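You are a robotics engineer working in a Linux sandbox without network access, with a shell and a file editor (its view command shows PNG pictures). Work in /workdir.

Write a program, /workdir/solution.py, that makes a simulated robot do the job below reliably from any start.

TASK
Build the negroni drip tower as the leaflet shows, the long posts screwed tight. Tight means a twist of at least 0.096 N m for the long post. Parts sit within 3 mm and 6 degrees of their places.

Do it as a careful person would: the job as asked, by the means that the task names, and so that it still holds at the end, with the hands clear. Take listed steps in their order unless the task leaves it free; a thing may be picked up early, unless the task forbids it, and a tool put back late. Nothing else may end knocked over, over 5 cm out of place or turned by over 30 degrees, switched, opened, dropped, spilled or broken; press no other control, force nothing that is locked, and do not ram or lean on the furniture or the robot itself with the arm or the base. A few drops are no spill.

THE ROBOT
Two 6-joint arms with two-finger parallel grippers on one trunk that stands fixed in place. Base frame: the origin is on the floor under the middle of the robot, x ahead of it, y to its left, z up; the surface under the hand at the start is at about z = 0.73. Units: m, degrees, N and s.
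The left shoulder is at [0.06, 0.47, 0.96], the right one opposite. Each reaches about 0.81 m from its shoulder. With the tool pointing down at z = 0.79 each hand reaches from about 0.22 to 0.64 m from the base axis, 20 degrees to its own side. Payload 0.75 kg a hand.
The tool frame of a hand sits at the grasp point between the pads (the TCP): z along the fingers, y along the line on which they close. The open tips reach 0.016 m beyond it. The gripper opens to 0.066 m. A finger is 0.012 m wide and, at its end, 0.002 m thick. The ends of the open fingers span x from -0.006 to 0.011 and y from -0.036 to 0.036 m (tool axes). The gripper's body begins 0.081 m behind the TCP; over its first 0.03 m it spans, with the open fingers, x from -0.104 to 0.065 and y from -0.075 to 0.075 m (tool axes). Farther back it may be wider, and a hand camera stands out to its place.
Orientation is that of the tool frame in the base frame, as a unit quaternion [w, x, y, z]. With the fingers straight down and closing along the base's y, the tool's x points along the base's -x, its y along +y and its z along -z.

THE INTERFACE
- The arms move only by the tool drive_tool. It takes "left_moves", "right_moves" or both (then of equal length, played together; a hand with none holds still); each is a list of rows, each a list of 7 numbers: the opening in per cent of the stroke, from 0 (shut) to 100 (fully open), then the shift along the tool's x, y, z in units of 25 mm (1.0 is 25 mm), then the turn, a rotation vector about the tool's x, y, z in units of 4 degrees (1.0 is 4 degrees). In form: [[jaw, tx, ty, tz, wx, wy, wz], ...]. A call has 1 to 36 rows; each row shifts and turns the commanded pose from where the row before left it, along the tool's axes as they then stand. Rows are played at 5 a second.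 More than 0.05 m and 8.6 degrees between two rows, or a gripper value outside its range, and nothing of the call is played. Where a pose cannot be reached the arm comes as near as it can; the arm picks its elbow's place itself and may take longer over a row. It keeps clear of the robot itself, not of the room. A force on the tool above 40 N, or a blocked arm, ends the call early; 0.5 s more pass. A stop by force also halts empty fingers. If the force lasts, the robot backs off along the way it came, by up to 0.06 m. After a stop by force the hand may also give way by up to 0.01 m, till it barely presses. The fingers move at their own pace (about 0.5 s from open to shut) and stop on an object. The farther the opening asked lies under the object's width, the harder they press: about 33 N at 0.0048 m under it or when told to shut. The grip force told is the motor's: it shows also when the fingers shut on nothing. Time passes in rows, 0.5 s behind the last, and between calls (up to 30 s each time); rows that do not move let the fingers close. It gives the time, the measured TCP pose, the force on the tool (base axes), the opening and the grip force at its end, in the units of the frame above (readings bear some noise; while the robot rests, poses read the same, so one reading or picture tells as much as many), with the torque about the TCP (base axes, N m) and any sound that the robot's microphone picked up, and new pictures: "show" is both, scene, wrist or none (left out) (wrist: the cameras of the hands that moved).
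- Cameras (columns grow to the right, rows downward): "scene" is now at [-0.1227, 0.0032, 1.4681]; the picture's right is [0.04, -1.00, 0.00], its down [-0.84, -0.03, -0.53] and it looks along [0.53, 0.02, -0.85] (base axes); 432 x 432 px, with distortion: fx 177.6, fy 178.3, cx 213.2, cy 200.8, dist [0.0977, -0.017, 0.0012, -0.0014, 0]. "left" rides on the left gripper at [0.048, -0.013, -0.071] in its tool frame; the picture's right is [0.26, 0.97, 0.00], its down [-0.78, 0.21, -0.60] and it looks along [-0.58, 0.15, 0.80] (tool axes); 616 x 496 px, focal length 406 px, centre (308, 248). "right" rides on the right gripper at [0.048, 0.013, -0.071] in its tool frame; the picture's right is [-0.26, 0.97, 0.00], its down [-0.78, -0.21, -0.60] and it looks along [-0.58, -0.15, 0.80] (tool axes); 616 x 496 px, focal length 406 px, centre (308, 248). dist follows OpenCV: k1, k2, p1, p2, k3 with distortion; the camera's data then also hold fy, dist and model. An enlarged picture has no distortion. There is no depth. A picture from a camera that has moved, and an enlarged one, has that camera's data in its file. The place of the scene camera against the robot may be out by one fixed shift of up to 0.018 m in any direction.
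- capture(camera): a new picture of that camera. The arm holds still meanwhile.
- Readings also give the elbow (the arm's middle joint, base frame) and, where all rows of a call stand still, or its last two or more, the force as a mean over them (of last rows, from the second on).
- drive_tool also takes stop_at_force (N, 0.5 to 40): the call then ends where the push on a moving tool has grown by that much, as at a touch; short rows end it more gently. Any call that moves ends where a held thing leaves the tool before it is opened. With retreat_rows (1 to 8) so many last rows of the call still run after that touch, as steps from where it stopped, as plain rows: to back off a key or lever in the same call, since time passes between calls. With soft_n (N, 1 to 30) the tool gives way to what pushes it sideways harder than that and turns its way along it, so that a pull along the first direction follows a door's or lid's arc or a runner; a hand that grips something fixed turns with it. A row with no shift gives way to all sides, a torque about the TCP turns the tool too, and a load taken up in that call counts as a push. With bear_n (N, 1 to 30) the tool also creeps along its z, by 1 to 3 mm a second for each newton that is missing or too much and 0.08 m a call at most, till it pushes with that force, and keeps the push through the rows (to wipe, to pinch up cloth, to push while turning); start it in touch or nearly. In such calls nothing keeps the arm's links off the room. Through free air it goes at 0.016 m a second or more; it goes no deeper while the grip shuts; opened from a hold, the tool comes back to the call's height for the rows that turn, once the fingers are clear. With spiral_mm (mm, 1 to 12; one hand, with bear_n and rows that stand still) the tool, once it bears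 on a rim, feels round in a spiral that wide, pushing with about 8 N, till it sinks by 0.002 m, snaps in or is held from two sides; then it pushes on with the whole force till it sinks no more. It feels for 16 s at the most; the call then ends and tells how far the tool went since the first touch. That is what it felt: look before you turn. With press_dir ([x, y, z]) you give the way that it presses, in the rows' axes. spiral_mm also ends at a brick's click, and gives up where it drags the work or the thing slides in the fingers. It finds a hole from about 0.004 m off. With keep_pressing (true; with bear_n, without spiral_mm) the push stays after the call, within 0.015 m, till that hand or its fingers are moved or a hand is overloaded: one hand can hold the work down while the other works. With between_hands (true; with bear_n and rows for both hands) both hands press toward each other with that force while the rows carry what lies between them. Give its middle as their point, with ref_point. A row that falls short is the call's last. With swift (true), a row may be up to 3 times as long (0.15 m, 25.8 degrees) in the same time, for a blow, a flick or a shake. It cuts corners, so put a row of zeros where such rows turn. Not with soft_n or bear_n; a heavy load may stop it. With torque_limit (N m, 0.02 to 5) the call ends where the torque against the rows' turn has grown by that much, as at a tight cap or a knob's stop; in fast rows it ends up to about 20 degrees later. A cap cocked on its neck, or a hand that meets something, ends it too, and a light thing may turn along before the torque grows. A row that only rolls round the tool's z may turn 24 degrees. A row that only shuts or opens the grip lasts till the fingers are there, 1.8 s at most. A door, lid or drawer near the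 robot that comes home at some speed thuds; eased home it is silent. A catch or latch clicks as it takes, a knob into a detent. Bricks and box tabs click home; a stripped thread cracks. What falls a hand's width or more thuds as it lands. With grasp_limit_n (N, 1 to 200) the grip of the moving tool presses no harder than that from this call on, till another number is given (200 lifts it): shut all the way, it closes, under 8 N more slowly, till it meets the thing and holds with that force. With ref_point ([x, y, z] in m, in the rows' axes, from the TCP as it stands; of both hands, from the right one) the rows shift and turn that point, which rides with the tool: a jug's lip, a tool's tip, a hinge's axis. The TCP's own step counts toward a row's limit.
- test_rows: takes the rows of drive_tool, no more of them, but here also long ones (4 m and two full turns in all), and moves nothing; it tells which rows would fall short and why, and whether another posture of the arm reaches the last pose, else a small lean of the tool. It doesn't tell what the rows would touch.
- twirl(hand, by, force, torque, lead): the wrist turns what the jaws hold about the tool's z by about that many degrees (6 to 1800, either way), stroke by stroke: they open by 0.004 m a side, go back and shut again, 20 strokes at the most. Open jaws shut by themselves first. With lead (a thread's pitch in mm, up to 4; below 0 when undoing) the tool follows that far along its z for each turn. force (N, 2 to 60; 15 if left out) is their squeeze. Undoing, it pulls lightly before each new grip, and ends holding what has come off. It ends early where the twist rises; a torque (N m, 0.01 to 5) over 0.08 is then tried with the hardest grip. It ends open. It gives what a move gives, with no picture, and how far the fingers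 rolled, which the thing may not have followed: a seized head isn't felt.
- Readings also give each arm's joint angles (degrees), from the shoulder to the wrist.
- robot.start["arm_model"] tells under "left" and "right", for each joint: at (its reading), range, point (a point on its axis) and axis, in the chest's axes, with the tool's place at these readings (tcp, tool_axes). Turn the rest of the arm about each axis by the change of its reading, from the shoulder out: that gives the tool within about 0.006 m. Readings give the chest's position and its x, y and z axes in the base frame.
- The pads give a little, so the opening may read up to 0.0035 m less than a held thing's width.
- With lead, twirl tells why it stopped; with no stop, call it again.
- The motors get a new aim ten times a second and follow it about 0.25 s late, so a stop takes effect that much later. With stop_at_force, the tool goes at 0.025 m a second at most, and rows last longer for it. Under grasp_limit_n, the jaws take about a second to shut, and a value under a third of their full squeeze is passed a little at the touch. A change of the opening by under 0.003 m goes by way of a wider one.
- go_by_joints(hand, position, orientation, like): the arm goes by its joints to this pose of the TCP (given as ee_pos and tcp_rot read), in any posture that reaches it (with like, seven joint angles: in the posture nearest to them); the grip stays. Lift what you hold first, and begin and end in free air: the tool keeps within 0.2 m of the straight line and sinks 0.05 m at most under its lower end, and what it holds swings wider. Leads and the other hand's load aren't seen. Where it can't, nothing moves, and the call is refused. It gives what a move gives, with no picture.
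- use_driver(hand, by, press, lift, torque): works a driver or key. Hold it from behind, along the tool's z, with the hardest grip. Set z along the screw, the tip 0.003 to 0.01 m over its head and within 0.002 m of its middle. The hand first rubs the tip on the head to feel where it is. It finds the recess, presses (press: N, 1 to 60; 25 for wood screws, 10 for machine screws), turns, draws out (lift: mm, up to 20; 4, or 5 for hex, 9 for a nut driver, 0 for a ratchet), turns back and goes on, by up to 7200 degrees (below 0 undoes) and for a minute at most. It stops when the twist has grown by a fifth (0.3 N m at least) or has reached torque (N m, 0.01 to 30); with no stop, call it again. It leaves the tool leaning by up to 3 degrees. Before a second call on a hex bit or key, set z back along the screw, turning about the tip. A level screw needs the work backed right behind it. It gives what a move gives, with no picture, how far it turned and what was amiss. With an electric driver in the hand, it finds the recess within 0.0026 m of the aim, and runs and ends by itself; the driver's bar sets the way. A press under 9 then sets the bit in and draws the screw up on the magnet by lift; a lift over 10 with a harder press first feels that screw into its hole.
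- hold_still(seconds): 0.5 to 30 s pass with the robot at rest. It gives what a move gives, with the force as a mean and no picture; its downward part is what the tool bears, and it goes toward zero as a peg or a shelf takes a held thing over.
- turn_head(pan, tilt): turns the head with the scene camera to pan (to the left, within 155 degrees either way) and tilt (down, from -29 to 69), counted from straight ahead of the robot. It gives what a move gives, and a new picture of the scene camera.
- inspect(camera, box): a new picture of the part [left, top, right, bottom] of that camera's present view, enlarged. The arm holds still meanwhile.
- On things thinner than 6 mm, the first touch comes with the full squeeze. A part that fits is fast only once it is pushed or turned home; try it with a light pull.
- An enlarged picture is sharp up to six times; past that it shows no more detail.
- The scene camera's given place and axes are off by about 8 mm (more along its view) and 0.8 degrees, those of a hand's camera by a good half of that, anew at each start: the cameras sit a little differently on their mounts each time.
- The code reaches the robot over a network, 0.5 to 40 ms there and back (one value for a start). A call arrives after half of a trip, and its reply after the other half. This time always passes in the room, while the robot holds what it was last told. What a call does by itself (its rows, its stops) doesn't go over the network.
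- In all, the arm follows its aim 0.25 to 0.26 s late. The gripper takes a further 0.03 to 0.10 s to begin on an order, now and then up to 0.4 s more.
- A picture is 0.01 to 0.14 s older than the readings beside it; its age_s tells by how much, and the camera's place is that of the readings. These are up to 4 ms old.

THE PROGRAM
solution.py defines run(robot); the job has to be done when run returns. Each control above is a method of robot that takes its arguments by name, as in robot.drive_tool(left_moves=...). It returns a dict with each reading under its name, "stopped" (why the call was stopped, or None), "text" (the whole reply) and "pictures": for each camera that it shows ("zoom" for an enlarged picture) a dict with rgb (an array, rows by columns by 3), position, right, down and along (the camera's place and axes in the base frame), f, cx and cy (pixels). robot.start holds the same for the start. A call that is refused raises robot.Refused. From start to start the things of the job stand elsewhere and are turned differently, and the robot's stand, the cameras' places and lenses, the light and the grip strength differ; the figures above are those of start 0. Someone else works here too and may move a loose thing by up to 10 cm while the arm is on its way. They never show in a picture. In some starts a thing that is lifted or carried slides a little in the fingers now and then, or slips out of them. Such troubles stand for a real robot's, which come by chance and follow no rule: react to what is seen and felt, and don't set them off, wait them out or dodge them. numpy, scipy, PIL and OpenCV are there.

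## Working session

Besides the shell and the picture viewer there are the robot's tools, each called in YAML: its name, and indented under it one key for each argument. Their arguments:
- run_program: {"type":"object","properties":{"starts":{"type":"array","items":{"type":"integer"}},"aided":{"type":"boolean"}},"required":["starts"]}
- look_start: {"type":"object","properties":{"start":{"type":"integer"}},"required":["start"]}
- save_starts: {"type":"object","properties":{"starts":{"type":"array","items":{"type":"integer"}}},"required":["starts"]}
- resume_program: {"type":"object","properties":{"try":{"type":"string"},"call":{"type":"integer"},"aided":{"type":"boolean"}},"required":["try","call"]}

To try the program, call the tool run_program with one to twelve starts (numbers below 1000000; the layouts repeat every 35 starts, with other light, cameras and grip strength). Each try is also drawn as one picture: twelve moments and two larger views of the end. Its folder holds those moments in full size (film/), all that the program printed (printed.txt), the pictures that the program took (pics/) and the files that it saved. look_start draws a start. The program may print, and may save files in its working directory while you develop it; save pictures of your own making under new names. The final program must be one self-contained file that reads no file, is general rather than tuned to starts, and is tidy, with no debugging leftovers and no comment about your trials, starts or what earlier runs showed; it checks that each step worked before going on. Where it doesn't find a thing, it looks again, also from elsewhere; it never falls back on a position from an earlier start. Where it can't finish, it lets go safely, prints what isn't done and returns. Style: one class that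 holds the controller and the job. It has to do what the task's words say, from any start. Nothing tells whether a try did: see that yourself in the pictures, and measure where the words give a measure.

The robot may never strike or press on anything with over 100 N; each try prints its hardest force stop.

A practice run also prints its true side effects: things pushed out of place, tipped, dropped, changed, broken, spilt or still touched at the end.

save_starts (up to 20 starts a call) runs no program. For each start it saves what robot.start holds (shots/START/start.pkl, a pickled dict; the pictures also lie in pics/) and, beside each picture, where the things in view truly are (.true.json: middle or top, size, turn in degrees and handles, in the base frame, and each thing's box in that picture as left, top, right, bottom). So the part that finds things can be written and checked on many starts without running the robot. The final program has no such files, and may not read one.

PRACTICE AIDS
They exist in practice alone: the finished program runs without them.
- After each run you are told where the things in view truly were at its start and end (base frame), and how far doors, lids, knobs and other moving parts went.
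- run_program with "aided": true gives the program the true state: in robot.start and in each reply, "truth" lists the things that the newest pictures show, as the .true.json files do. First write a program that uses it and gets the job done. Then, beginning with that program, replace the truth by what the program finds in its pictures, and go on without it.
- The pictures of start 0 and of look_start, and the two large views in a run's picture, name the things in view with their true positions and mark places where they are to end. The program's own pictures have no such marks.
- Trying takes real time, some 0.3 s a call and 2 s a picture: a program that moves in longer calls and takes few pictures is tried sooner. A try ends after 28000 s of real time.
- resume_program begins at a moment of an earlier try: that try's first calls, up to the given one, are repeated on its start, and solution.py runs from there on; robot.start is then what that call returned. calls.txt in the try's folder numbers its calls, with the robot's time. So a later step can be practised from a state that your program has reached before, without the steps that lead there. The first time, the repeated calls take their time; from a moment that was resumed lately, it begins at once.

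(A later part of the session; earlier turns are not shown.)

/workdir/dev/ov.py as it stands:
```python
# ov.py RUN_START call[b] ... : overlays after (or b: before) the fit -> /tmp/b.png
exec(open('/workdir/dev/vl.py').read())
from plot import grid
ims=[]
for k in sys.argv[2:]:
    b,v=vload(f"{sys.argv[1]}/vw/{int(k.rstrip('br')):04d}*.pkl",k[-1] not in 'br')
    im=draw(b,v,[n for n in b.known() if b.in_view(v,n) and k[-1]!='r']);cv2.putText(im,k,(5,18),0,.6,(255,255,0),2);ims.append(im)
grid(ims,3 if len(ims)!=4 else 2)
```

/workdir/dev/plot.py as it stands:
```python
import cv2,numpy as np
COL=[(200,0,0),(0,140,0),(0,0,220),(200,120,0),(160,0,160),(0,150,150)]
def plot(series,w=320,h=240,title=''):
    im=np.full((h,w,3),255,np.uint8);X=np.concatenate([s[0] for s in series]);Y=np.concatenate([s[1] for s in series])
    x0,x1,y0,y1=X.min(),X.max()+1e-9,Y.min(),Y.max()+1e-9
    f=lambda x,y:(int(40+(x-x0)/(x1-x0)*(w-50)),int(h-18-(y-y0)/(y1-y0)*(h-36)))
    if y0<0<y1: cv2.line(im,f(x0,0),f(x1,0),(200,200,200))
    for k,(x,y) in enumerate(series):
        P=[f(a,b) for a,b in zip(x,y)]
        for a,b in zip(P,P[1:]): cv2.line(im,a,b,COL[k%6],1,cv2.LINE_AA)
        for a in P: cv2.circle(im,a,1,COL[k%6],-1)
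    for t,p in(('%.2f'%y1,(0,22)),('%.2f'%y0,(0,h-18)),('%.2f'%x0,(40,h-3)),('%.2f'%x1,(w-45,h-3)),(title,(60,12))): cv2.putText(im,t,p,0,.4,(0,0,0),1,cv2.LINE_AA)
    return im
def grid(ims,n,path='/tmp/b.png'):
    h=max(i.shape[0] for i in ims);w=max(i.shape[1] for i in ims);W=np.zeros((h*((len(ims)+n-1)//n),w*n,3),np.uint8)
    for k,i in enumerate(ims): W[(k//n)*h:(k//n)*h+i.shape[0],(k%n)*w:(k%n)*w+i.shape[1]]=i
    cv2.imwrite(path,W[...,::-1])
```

View /tmp/b.png

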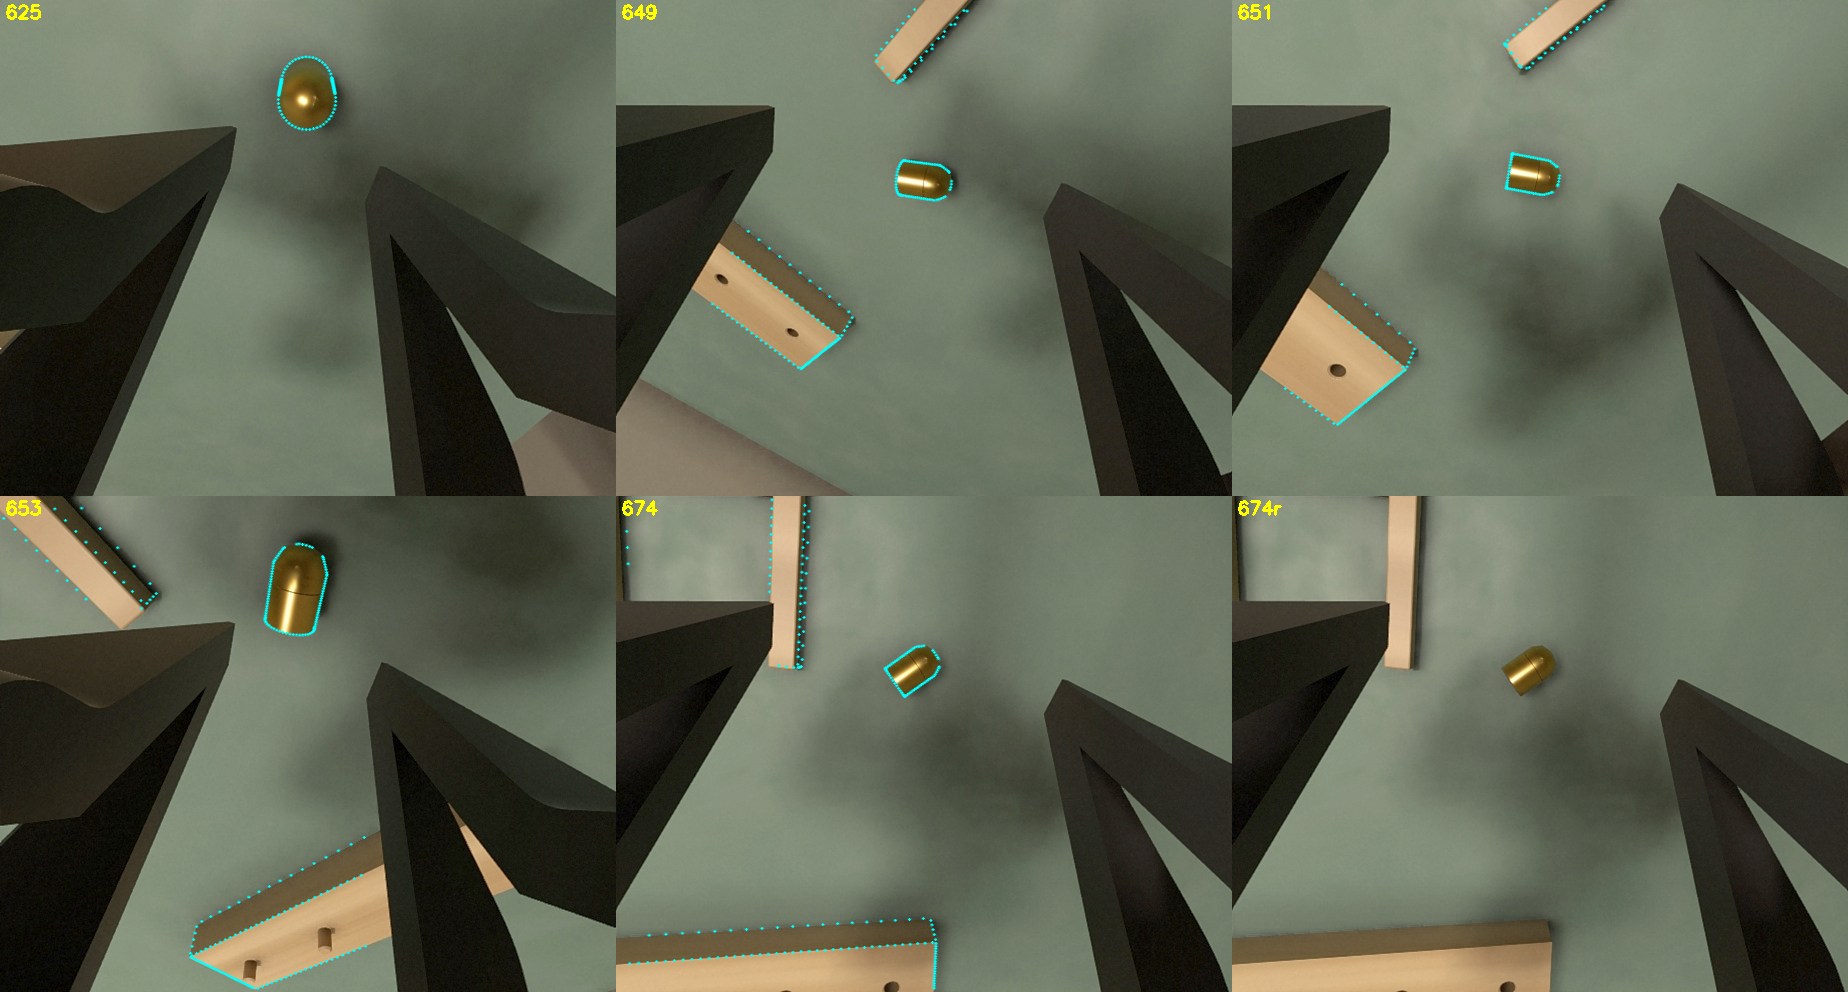

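```bash
cd /workdir && n=$(grep -n "^install\['valve'\]" runs/040_start26/log.txt | head -1 | cut -d: -f1); tail -n +$n runs/040_start26/log.txt | grep -v "^  go" | cut -c1-250 | head -150
```

```text
install['valve'] call 518 t=1210.1 cpu=91
  see 522 right valve:0.70/0.4
  see 522 right smallblock:0.64/0.1
  held right tilt 20 gap 28.1 cost 6
  see 527 right valve:0.78/0.8
  see 527 right valve:0.78/1.4
  see 531 right valve:0.79/0.0
  see 531 right valve:0.78/0.6
  see 531 right darkshelf:0.93/0.3 paleshelf:0.83/0.2 finial1:0.79/0.6
  see 533 right valve:0.80/0.1
  see 533 right valve:0.80/0.7
  see 533 right darkshelf:0.88/0.2 shortpost1:0.87/0.2 paleshelf:0.88/0.2 finial1:0.73/0.3
  see 540 right valve:0.79/0.0
  see 540 right valve:0.81/0.5
  see 542 right valve:0.81/0.0
  see 542 right valve:0.84/0.9
  lower 542 valve 0.7
  see 545 right darkshelf:0.97/0.2 shortpost1:0.81/0.2 paleshelf:0.94/0.3 finial1:0.61/0.3 valve:0.65/0.5
  seat 545 valve [347.4 54.4 945.0 y-93 t0.0]
install['reservoir'] call 545 t=1270.9 cpu=93
  see 547 right reservoir:0.80/0.2
  held right tilt 50 gap 51.2 cost 7
  see 553 right reservoir:0.84/0.5
  see 553 right reservoir:0.88/1.3
  see 556 right reservoir:0.80/0.1
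  see 556 right reservoir:0.84/0.3
  see 556 right paleshelf:0.98/0.5 finial1:0.75/0.4
  see 558 right reservoir:0.81/0.0
  see 558 right reservoir:0.82/0.3
  see 558 right paleshelf:0.94/0.2 finial1:0.59/0.3 valve:0.52/0.4
  see 558 right paleshelf:0.94/0.3 finial1:0.57/0.4 valve:0.57/0.5
  see 565 right reservoir:0.83/0.0
  see 565 right reservoir:0.87/0.4
  see 567 right reservoir:0.81/0.0
  see 567 right reservoir:0.84/0.4
  lower 567 reservoir 0.3
  see 570 right paleshelf:0.73/0.2 finial1:0.65/0.2 valve:0.46/0.2 reservoir:0.72/0.5
  see 570 right paleshelf:0.74/0.5 finial1:0.72/0.5 valve:0.43/0.6 reservoir:0.71/0.5
  seat 570 reservoir [347.7 54.5 974.0 y-138 t0.0]
install['lid'] call 570 t=1315.5 cpu=95
  see 573 right lid:0.76/1.0
  held right tilt 30 gap 12.5 cost 3
  see 578 right lid:0.56/0.8
  see 578 right lid:0.62/0.9
  see 581 right lid:0.61/0.1
  see 581 right lid:0.68/0.8
  slid 581 lid [3.0 -1.8 32.6 y-30 t147.1]
  see 581 right paleshelf:0.78/0.6 finial1:0.68/0.4 reservoir:0.73/0.8
  see 584 right lid:0.68/0.2
  see 584 right lid:0.68/0.7
  see 584 right paleshelf:0.75/0.1 finial1:0.84/0.1 valve:0.38/0.1 reservoir:0.76/0.2
  see 584 right paleshelf:0.75/0.1 finial1:0.83/0.1 valve:0.38/0.1 reservoir:0.76/0.2
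  see 591 right lid:0.76/0.1
  see 591 right lid:0.82/0.4
  lower 591 lid 1.3
  see 594 right paleshelf:0.95/0.1 finial1:0.84/0.2 valve:0.55/0.1 reservoir:0.05/0.1 lid:0.80/0.5
  see 594 right paleshelf:0.95/0.0 finial1:0.83/0.2 valve:0.13/0.0 reservoir:0.07/0.0 lid:0.79/0.4
  seat 594 lid [347.5 54.1 1027.5 y-93 t0.0]
withdraw[] call 594 t=1360.8 cpu=97
survey[] call 599 t=1373.6 cpu=97
  see 610 scene base:0.75/0.0
  find_all 610 missing []
  find_all 610 missing []
scan[2] call 610 t=None cpu=98
  see 610 scene paleshelf:0.82/0.0
  see 610 scene finial2:0.92/0.9
  see 610 scene valve:0.51/0.0
  see 610 scene reservoir:0.14/0.0
  see 613 left longblock:0.99/0.0 smallblock:0.99/0.0 darkshelf:0.94/0.2 paleshelf:0.96/0.1
  see 613 left longpost1:0.98/0.3 darkshelf:0.96/0.2 chamber:0.13/0.2 basket:0.52/0.2 spreader:0.70/0.3 shortpost1:0.96/0.5 shortpost2:0.97/0.5 paleshelf:0.96/0.2 finial1:0.80/0.7 finial2:0.88/0.5 valve:0.42/0.3 reservoir:0.25/0.2 lid:0.84/0.7
  see 615 left longblock:1.00/0.0 smallblock:1.00/0.0 darkshelf:0.96/0.1 paleshelf:0.94/0.1
  see 615 left longpost2:1.00/0.3 darkshelf:0.96/0.1 chamber:0.14/0.1 basket:0.58/0.1 spreader:0.74/0.2 shortpost2:0.92/0.2 paleshelf:0.94/0.1 finial1:0.73/0.2 finial2:0.96/0.1 valve:0.54/0.1 reservoir:0.27/0.1 lid:0.74/0.1
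!! call 615 check_seat['reservoir'] Failure the reservoir is not where it was ['check_seat', 'miss']
withdraw[] call 615 t=1391.3 cpu=100
survey[] call 620 t=1404.9 cpu=100
  see 631 scene base:0.90/0.2
  see 631 scene reservoir:0.30/1.1
  find_all 631 missing []
  see 634 left rack:0.93/0.0 longblock:1.00/0.0 paleshelf:0.83/0.1
  see 634 left reservoir:0.36/0.8
  ex 634 reservoir [352.2 51.9 964.4 y-0 t1.7]
  find_all 634 missing []
scan[2] call 634 t=1436.1 cpu=135
  see 634 scene finial2:0.84/0.0
work[] call 634 t=1436.1 cpu=136
  misfit reservoir 3.84 [-5.4 2.0 -9.6 y-177 t1.7]
install['reservoir'] call 634 t=1436.1 cpu=136
  see 636 left leaflet:0.90/0.1 rack:0.99/0.0 shelfrest:0.45/0.0 lid:0.86/0.2
  held left tilt 10 gap 51.5 cost 6
  see 641 left reservoir:0.41/0.0
  see 641 left reservoir:0.49/3.3
  slid 641 reservoir [9.6 -2.5 50.9 y165 t173.9]
  see 643 left reservoir:0.48/0.1
  see 643 left reservoir:0.62/0.6
  slid 643 reservoir [9.3 -2.2 51.2 y165 t173.0]
  see 643 left lid:0.23/0.0
  see 643 left lid:0.31/0.0
!! call 643 lower['reservoir', 0.0] Failure the base is not where it was ['lower', 'check_tower', 'miss']
withdraw[] call 643 t=1468.8 cpu=138
put_down['reservoir'] call 646 t=1473.2 cpu=138
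  see 647 left reservoir:0.58/0.1
  see 647 left reservoir:0.61/0.5
  see 650 left reservoir:0.55/0.0
  see 650 left reservoir:0.58/0.3
  see 653 left reservoir:0.61/0.0
  see 653 left reservoir:0.61/0.2
  lower 653 reservoir -2.3
  see 656 left reservoir:0.17/0.0
  see 658 left reservoir:0.47/1.0
  ex 658 reservoir [490.1 476.6 730.0 y0 t0.1]
survey[] call 659 t=1505.2 cpu=142
  see 670 scene reservoir:0.57/0.0
  see 670 scene base:0.97/0.8
  find_all 670 missing []
  find_all 670 missing []
scan[2] call 670 t=None cpu=145
  see 670 scene paleshelf:0.81/0.0
  see 670 scene finial2:0.95/0.6
  see 670 scene valve:0.83/0.0
  see 670 scene lid:0.04/0.0
  see 672 left base:0.89/0.3 rack:0.85/0.0 longblock:1.00/0.0 smallblock:1.00/0.0 darkshelf:0.99/0.4 paleshelf:0.98/0.4
  see 672 left base:0.89/0.5 longpost1:0.89/0.4 flask:0.12/0.5 darkshelf:0.92/0.4 chamber:0.14/0.5 basket:0.80/0.5 spreader:0.59/0.4 shortpost1:0.65/0.5 paleshelf:0.98/0.4 finial1:0.84/0.4 finial2:0.95/0.5 valve:0.87/0.5 lid:0.08/0.4
  see 672 left base:0.88/0.5 longpost1:0.89/0.5 flask:0.12/0.5 darkshelf:0.92/0.5 chamber:0.14/0.5 basket:0.80/0.5 spreader:0.59/0.5 shortpost1:0.68/0.5 paleshelf:0.98/0.5 finial1:0.84/0.4 finial2:0.95/0.5 valve:0.87/0.5 lid:0.07/0.5
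  see 674 left base:0.75/0.0 longblock:1.00/0.0 smallblock:1.00/0.0 darkshelf:0.93/0.0 paleshelf:0.99/0.0
  see 674 left base:0.74/0.1 longpost1:0.82/0.1 darkshelf:0.92/0.1 chamber:0.11/0.1 basket:0.78/0.1 spreader:0.84/0.2 paleshelf:0.99/0.1 finial1:0.83/0.1 finial2:1.00/0.1 valve:0.82/0.1 lid:0.07/0.1
!! call 674 check_seat['lid'] Failure the lid is not where it was ['check_seat', 'miss']
withdraw[] call 674 t=1523.0 cpu=147
survey[] call 678 t=1533.4 cpu=147
  see 689 scene base:0.96/0.2
  see 689 scene reservoir:0.55/0.0
  see 689 scene lid:0.50/0.9
  find_all 689 missing []
  ex 691 lid [565.8 469.6 756.4 y160 t162.0]
  see 691 scene lid:0.69/2.9
  find_all 691 missing []
  see 695 right base:0.76/0.1 rack:1.00/0.0 shelfrest:0.81/0.0 darkshelf:0.53/0.1
  see 695 right lid:0.31/4.6
  see 697 right base:0.74/0.1 rack:0.96/0.0 shelfrest:0.66/0.0 darkshelf:0.58/0.1
  see 697 right lid:0.44/5.4
  see 699 right base:0.81/0.0 shelfrest:0.42/0.0 darkshelf:0.77/0.1
  see 699 right lid:0.55/23.8
  see 701 right base:0.76/0.0 rack:0.96/0.0 darkshelf:0.88/0.1 paleshelf:0.86/0.1
  see 701 right lid:0.31/2.2
  ex 701 lid [296.3 68.9 771.8 y98 t35.1]
scan[2] call 701 t=1636.3 cpu=230
  see 705 left base:0.97/0.1 rack:1.00/0.0 shelfrest:0.58/0.0 longblock:1.00/0.0 darkshelf:0.88/0.1 paleshelf:0.94/0.1
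  see 705 left lid:0.24/0.6
  find_all 705 missing []
  see 707 left base:0.86/0.1 rack:0.73/0.0 shelfrest:0.54/0.0 darkshelf:0.70/0.1
  see 707 left lid:0.24/3.4
```

```bash
cd /workdir && OMP_NUM_THREADS=1 python3 dev/ov.py 040_start26 594 613 615 594r 613r 615r
```

```text
(no output)
```

View /tmp/b.png

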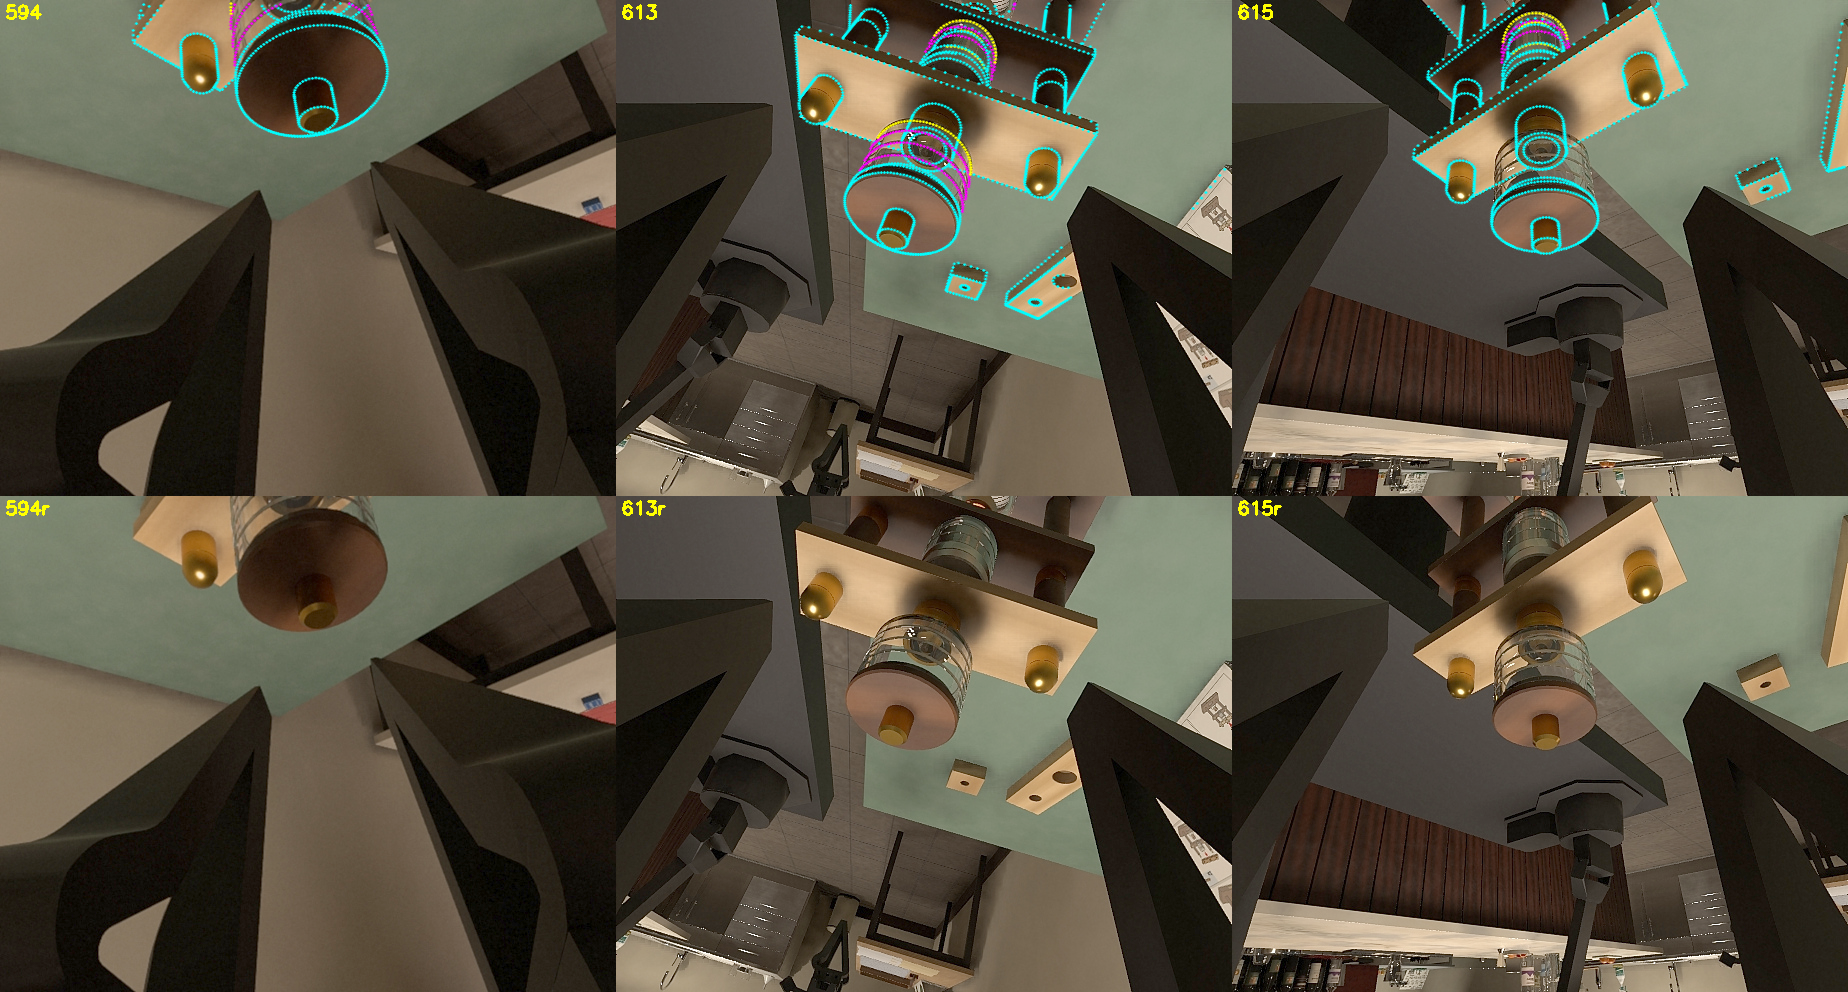

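```bash
cd /workdir && n=$(grep -n "^install\['valve'\]" runs/040_start23/log.txt | head -1 | cut -d: -f1); tail -n +$n runs/040_start23/log.txt | grep -v "^  go" | cut -c1-220 | head -120; n=$(grep -n "^install\['flask'\]" runs/040_start23/log.txt | head -1 | cut -d: -f1); tail -n +$n runs/040_start23/log.txt | grep -v "^  go" | cut -c1-220 | head -26
```

```text
install['valve'] call 647 t=1492.4 cpu=128
  see 652 right valve:0.42/0.0
!! call 652 pick['valve'] Failure the valve is not where it was ['pick', 'look_before', 'miss']
withdraw[] call 652 t=1510.7 cpu=129
survey[] call 657 t=1522.5 cpu=129
  see 668 scene reservoir:0.77/0.0
  see 668 scene lid:0.78/0.0
  see 668 scene valve:0.72/1.6
  find_all 668 missing []
  see 670 right smallblock:0.77/0.0
  see 670 right valve:0.46/1.2
  see 672 right rack:0.70/0.0 shelfrest:0.62/0.0 longblock:0.61/0.0 smallblock:0.56/0.0
  see 672 right valve:0.67/1.6
  see 675 right valve:0.58/2.0
  see 675 right valve:0.63/0.5
  see 678 right longblock:0.73/0.0 smallblock:0.57/0.0
  see 678 right valve:0.69/0.4
  see 678 right valve:0.70/0.4
  ex 678 valve [460.7 -462.4 742.8 y-124 t89.3]
  find_all 678 missing []
scan[2] call 678 t=1569.7 cpu=145
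  see 678 scene flask:0.47/0.0
  see 678 scene funnel:0.61/0.0
  see 678 scene darkshelf:0.98/0.2
  see 678 scene paleshelf:0.93/0.2
  see 678 scene finial1:0.78/0.0
  see 678 scene finial2:0.98/0.4
work[] call 678 t=1569.7 cpu=145
relocate['valve'] call 678 t=1569.7 cpu=145
install['valve'] call 678 t=1569.7 cpu=150
  see 681 right valve:0.48/2.6
  held right tilt 50 gap 27.7 cost 22
  see 687 right valve:0.71/0.7
  see 687 right valve:0.74/0.8
  see 691 right valve:0.59/0.1
  see 691 right valve:0.75/2.3
  slid 691 valve [-0.2 0.2 46.5 y119 t129.3]
  see 691 right paleshelf:0.62/0.6 finial2:0.54/0.4
  see 691 right paleshelf:0.87/3.7 finial2:0.60/3.6
  see 694 right valve:0.74/0.0
  see 694 right valve:0.82/0.5
  slid 694 valve [-0.0 -0.1 46.4 y119 t129.6]
  see 694 right paleshelf:0.84/0.2 finial2:0.38/0.3
  see 694 right paleshelf:0.84/0.3 finial2:0.47/0.3
  see 702 right valve:0.73/0.1
  see 702 right valve:0.69/0.5
  see 704 right valve:0.69/0.1
  see 704 right valve:0.70/0.3
  lower 704 valve 1.8
  see 707 right paleshelf:0.82/0.6 finial2:0.56/0.8 valve:0.65/1.1
  see 707 right paleshelf:0.78/1.4 finial2:0.55/1.5 valve:0.63/1.8
  misfit valve 1.10 [0.4 0.3 -0.3 y94 t0.7]
  see 712 left base:0.88/3.4 shelfrest:0.85/0.0 longblock:0.98/0.0 darkshelf:0.75/3.4 paleshelf:0.93/3.3
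  see 712 left base:0.85/0.5 longpost1:0.94/0.6 longpost2:0.91/0.5 flask:0.17/0.5 funnel:0.79/0.5 darkshelf:0.96/0.5 chamber:0.17/0.5 basket:0.64/0.5 spreader:0.61/0.7 shortpost1:0.93/0.8 shortpost2:0.77/0.5 paleshelf:0.
  misfit valve 0.78 [0.7 -0.3 0.0 y93 t0.6]
  seat 712 valve [287.4 26.6 944.6 y-179 t0.1]
install['reservoir'] call 712 t=1656.2 cpu=155
  see 717 right reservoir:0.70/0.5
  see 717 right longblock:0.86/0.0
  held right tilt 30 gap 51.2 cost 2
  see 725 right reservoir:0.86/0.7
  see 725 right reservoir:0.88/0.9
  see 730 right reservoir:0.84/0.1
  see 730 right reservoir:0.84/0.3
  see 730 right paleshelf:0.29/0.0 finial2:0.29/0.0 valve:0.34/0.0
  see 730 right paleshelf:0.25/0.0 finial2:0.27/0.0 valve:0.34/0.0
!! call 730 lower['reservoir', 0.0] Failure the base is not where it was ['lower', 'check_tower', 'miss']
withdraw[] call 730 t=1708.0 cpu=156
put_down['reservoir'] call 732 t=1710.2 cpu=156
  see 733 right reservoir:0.81/0.0
  see 733 right reservoir:0.82/0.2
  see 736 right reservoir:0.83/0.0
  see 736 right reservoir:0.83/0.2
  see 739 right reservoir:0.82/0.0
  see 739 right reservoir:0.82/0.2
  lower 739 reservoir 0.4
  see 742 right reservoir:0.62/0.9
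  see 742 right rack:0.73/0.4 shelfrest:0.67/0.4 longblock:0.81/0.1 smallblock:0.51/0.0 longpost1:0.55/0.0 longpost2:0.71/0.1 flask:0.33/0.0 funnel:0.64/0.1 darkshelf:0.88/0.1 chamber:0.22/0.0 basket:0.46/0.0 spreader:0.
  see 744 right rack:0.49/0.0 shelfrest:0.56/0.0 longblock:0.78/0.0 smallblock:0.67/0.0 darkshelf:0.51/0.0
  see 744 right reservoir:0.49/0.5
  ex 744 reservoir [490.7 -448.0 730.0 y-0 t0.0]
survey[] call 745 t=1741.6 cpu=159
  see 756 scene reservoir:0.72/0.0
  see 756 scene lid:0.77/0.0
  see 756 scene base:0.96/3.7
  find_all 756 missing []
  find_all 756 missing []
scan[2] call 756 t=None cpu=162
  see 756 scene flask:0.48/0.0
  see 756 scene funnel:0.80/0.0
  see 756 scene darkshelf:0.97/0.4
  see 756 scene paleshelf:0.93/0.7
  see 756 scene finial1:0.93/0.1
  see 756 scene finial2:0.98/0.0
  see 756 scene valve:0.75/0.0
work[] call 756 t=None cpu=163
install['reservoir'] call 756 t=None cpu=163
  see 758 right reservoir:0.58/0.2
  see 758 right leaflet:0.72/0.1 longblock:0.47/0.0
  held right tilt 20 gap 51.5 cost 1
  see 763 right reservoir:0.78/1.2
  see 763 right reservoir:0.81/1.5
  see 767 right reservoir:0.77/0.1
  see 767 right reservoir:0.74/0.6
  see 767 right paleshelf:0.64/0.9 finial2:0.14/0.7 valve:0.30/0.8
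  see 767 right paleshelf:0.37/0.0 finial2:0.11/0.0 valve:0.36/0.0
  see 769 right reservoir:0.77/0.0
  see 769 right reservoir:0.77/0.4
  see 769 right paleshelf:0.65/0.1 finial2:0.14/0.2 valve:0.25/0.1
  see 769 right paleshelf:0.30/0.0 finial2:0.34/0.0 valve:0.30/0.0
  see 776 right reservoir:0.76/0.0
  see 776 right reservoir:0.79/0.3
  see 778 right reservoir:0.76/0.0
  see 778 right reservoir:0.76/0.3
  see 780 right reservoir:0.78/0.0
  see 780 right reservoir:0.77/0.2
  lower 780 reservoir 0.4
  see 783 right paleshelf:0.35/0.3 finial2:0.31/0.3 valve:0.35/0.3 reservoir:0.63/0.5
  see 783 right paleshelf:0.72/1.9 finial2:0.31/1.9 valve:0.33/1.9 reservoir:0.70/1.9
  seat 783 reservoir [287.9 26.7 973.5 y27 t0.1]
install['flask'] call 354 t=902.7 cpu=102
  see 358 right flask:0.53/0.5
  see 358 right leaflet:0.73/0.1 smallblock:0.86/0.1 chamber:0.45/0.1 valve:0.43/0.5
  held right tilt 0 gap 22.5 cost 1
  see 364 right flask:0.73/0.9
  see 364 right flask:0.75/1.6
  see 367 right flask:0.74/0.1
  see 367 right flask:0.84/0.6
  slid 367 flask [4.1 1.0 71.5 y-165 t179.7]
  see 367 right base:0.66/0.5 longpost1:0.98/0.7
  see 370 right flask:0.83/0.1
  see 370 right flask:0.80/0.2
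  see 370 right base:0.66/0.1 longpost1:0.87/0.2
  see 377 right flask:0.75/0.0
  see 377 right flask:0.75/0.8
  see 379 right flask:0.72/0.0
  see 379 right flask:0.87/0.7
  slid 379 flask [4.3 1.0 71.1 y-165 t179.4]
  lower 379 flask 3.1
  see 381 right flask:0.85/0.0
  see 381 right flask:0.89/0.3
  see 381 right base:0.75/0.5 longpost1:0.93/0.6
  see 383 right flask:0.84/0.0
  see 383 right flask:0.88/0.2
  see 383 right base:0.76/0.1 longpost1:0.91/0.1
  see 387 right flask:0.82/0.0
```

```bash
cd /workdir && OMP_NUM_THREADS=1 python3 dev/ov.py 040_start23 691b 691 730b 767 769 783; grep "off \[" runs/040_start23/log.txt; grep -A1 "^  go 7\(2[6-9]\|6[4-8]\) " runs/040_start23/log.txt | cut -c1-150;  grep "^  go 6\(8[8-9]\|9[0-3]\) " runs/040_start23/log.txt | cut -c1-150
```

```text
left off [-0.81 -0.23  0.35  4.03 -0.57  1.15] stand [-0.22  0.06] [ 1.5  -6.3   0.83] mount [ 0.01  0.   -0.03] [1.39 5.   2.06]
right off [-0.21  0.08  0.18 -0.31 -2.18 -2.99] stand [-0.05  0.01] [-10.24 -10.22   1.98] mount [-0.12  0.47  0.28] [ 2.42  3.66 -1.94]
left off [-0.82 -0.26  0.35  4.03 -0.54  1.06] stand [-0.22  0.09] [ 1.9  -6.13  0.45] mount [-0.    0.01 -0.01] [1.62 4.95 2.  ]
right off [-0.28  0.27  0.16 -0.35 -2.28 -2.79] stand [-0.03 -0.17] [-11.67  -9.63   1.99] mount [-0.09  0.58  0.17] [ 2.37  3.57 -1.97]
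  go 727 r 39 q [ 45  23 114  32  18 -40] err [-1.44  1.1  -0.34] 0.57 F [ 5.5  5.5 -3.5] gap 51.2
  go 729 r 42 q [66 20 67 -2 64  9] err [-2.88 -1.29 -1.98] 0.41 F [-4.1 -9.1 -4.1] gap 51.2
  see 730 right reservoir:0.84/0.1
--
  go 764 r 22 q [ 46  25 107  18  33 -37] err [-1.   -0.7  -1.04] 0.38 F [-4.1 -5.5  1.7] gap 51.5
  go 766 r 41 q [64 29 51  3 82 -5] err [-0.17  0.23 -0.55] 0.20 F [-3.9 -8.1 -2.4] gap 51.5
  see 767 right reservoir:0.77/0.1
--
  go 768 r 2 q [64 28 53  3 80 -5] err [-1.11  0.37 -1.46] 0.58 F [ 6.5 15.6  4.3] gap 51.5
  see 769 right reservoir:0.77/0.0
  go 689 r 37 q [  34   35  104   67   57 -125] err [-2.33  0.14 -0.93] 0.74 F [0.6 0.5 1.7] gap 27.7
  go 690 r 35 q [ 51  24  75  50  66 -77] err [-1.3  -1.71 -2.33] 0.43 F [-6.5 -7.7 -1.5] gap 27.7
  go 692 r 2 q [ 51  25  75  52  65 -79] err [-0.32  0.07  1.8 ] 0.41 F [-1.9 -2.6  0.4] gap 27.7
  go 693 r 2 q [ 51  25  76  52  65 -80] err [-1.2  -0.71 -2.86] 0.71 F [1.7 0.7 2.1] gap 27.7
```

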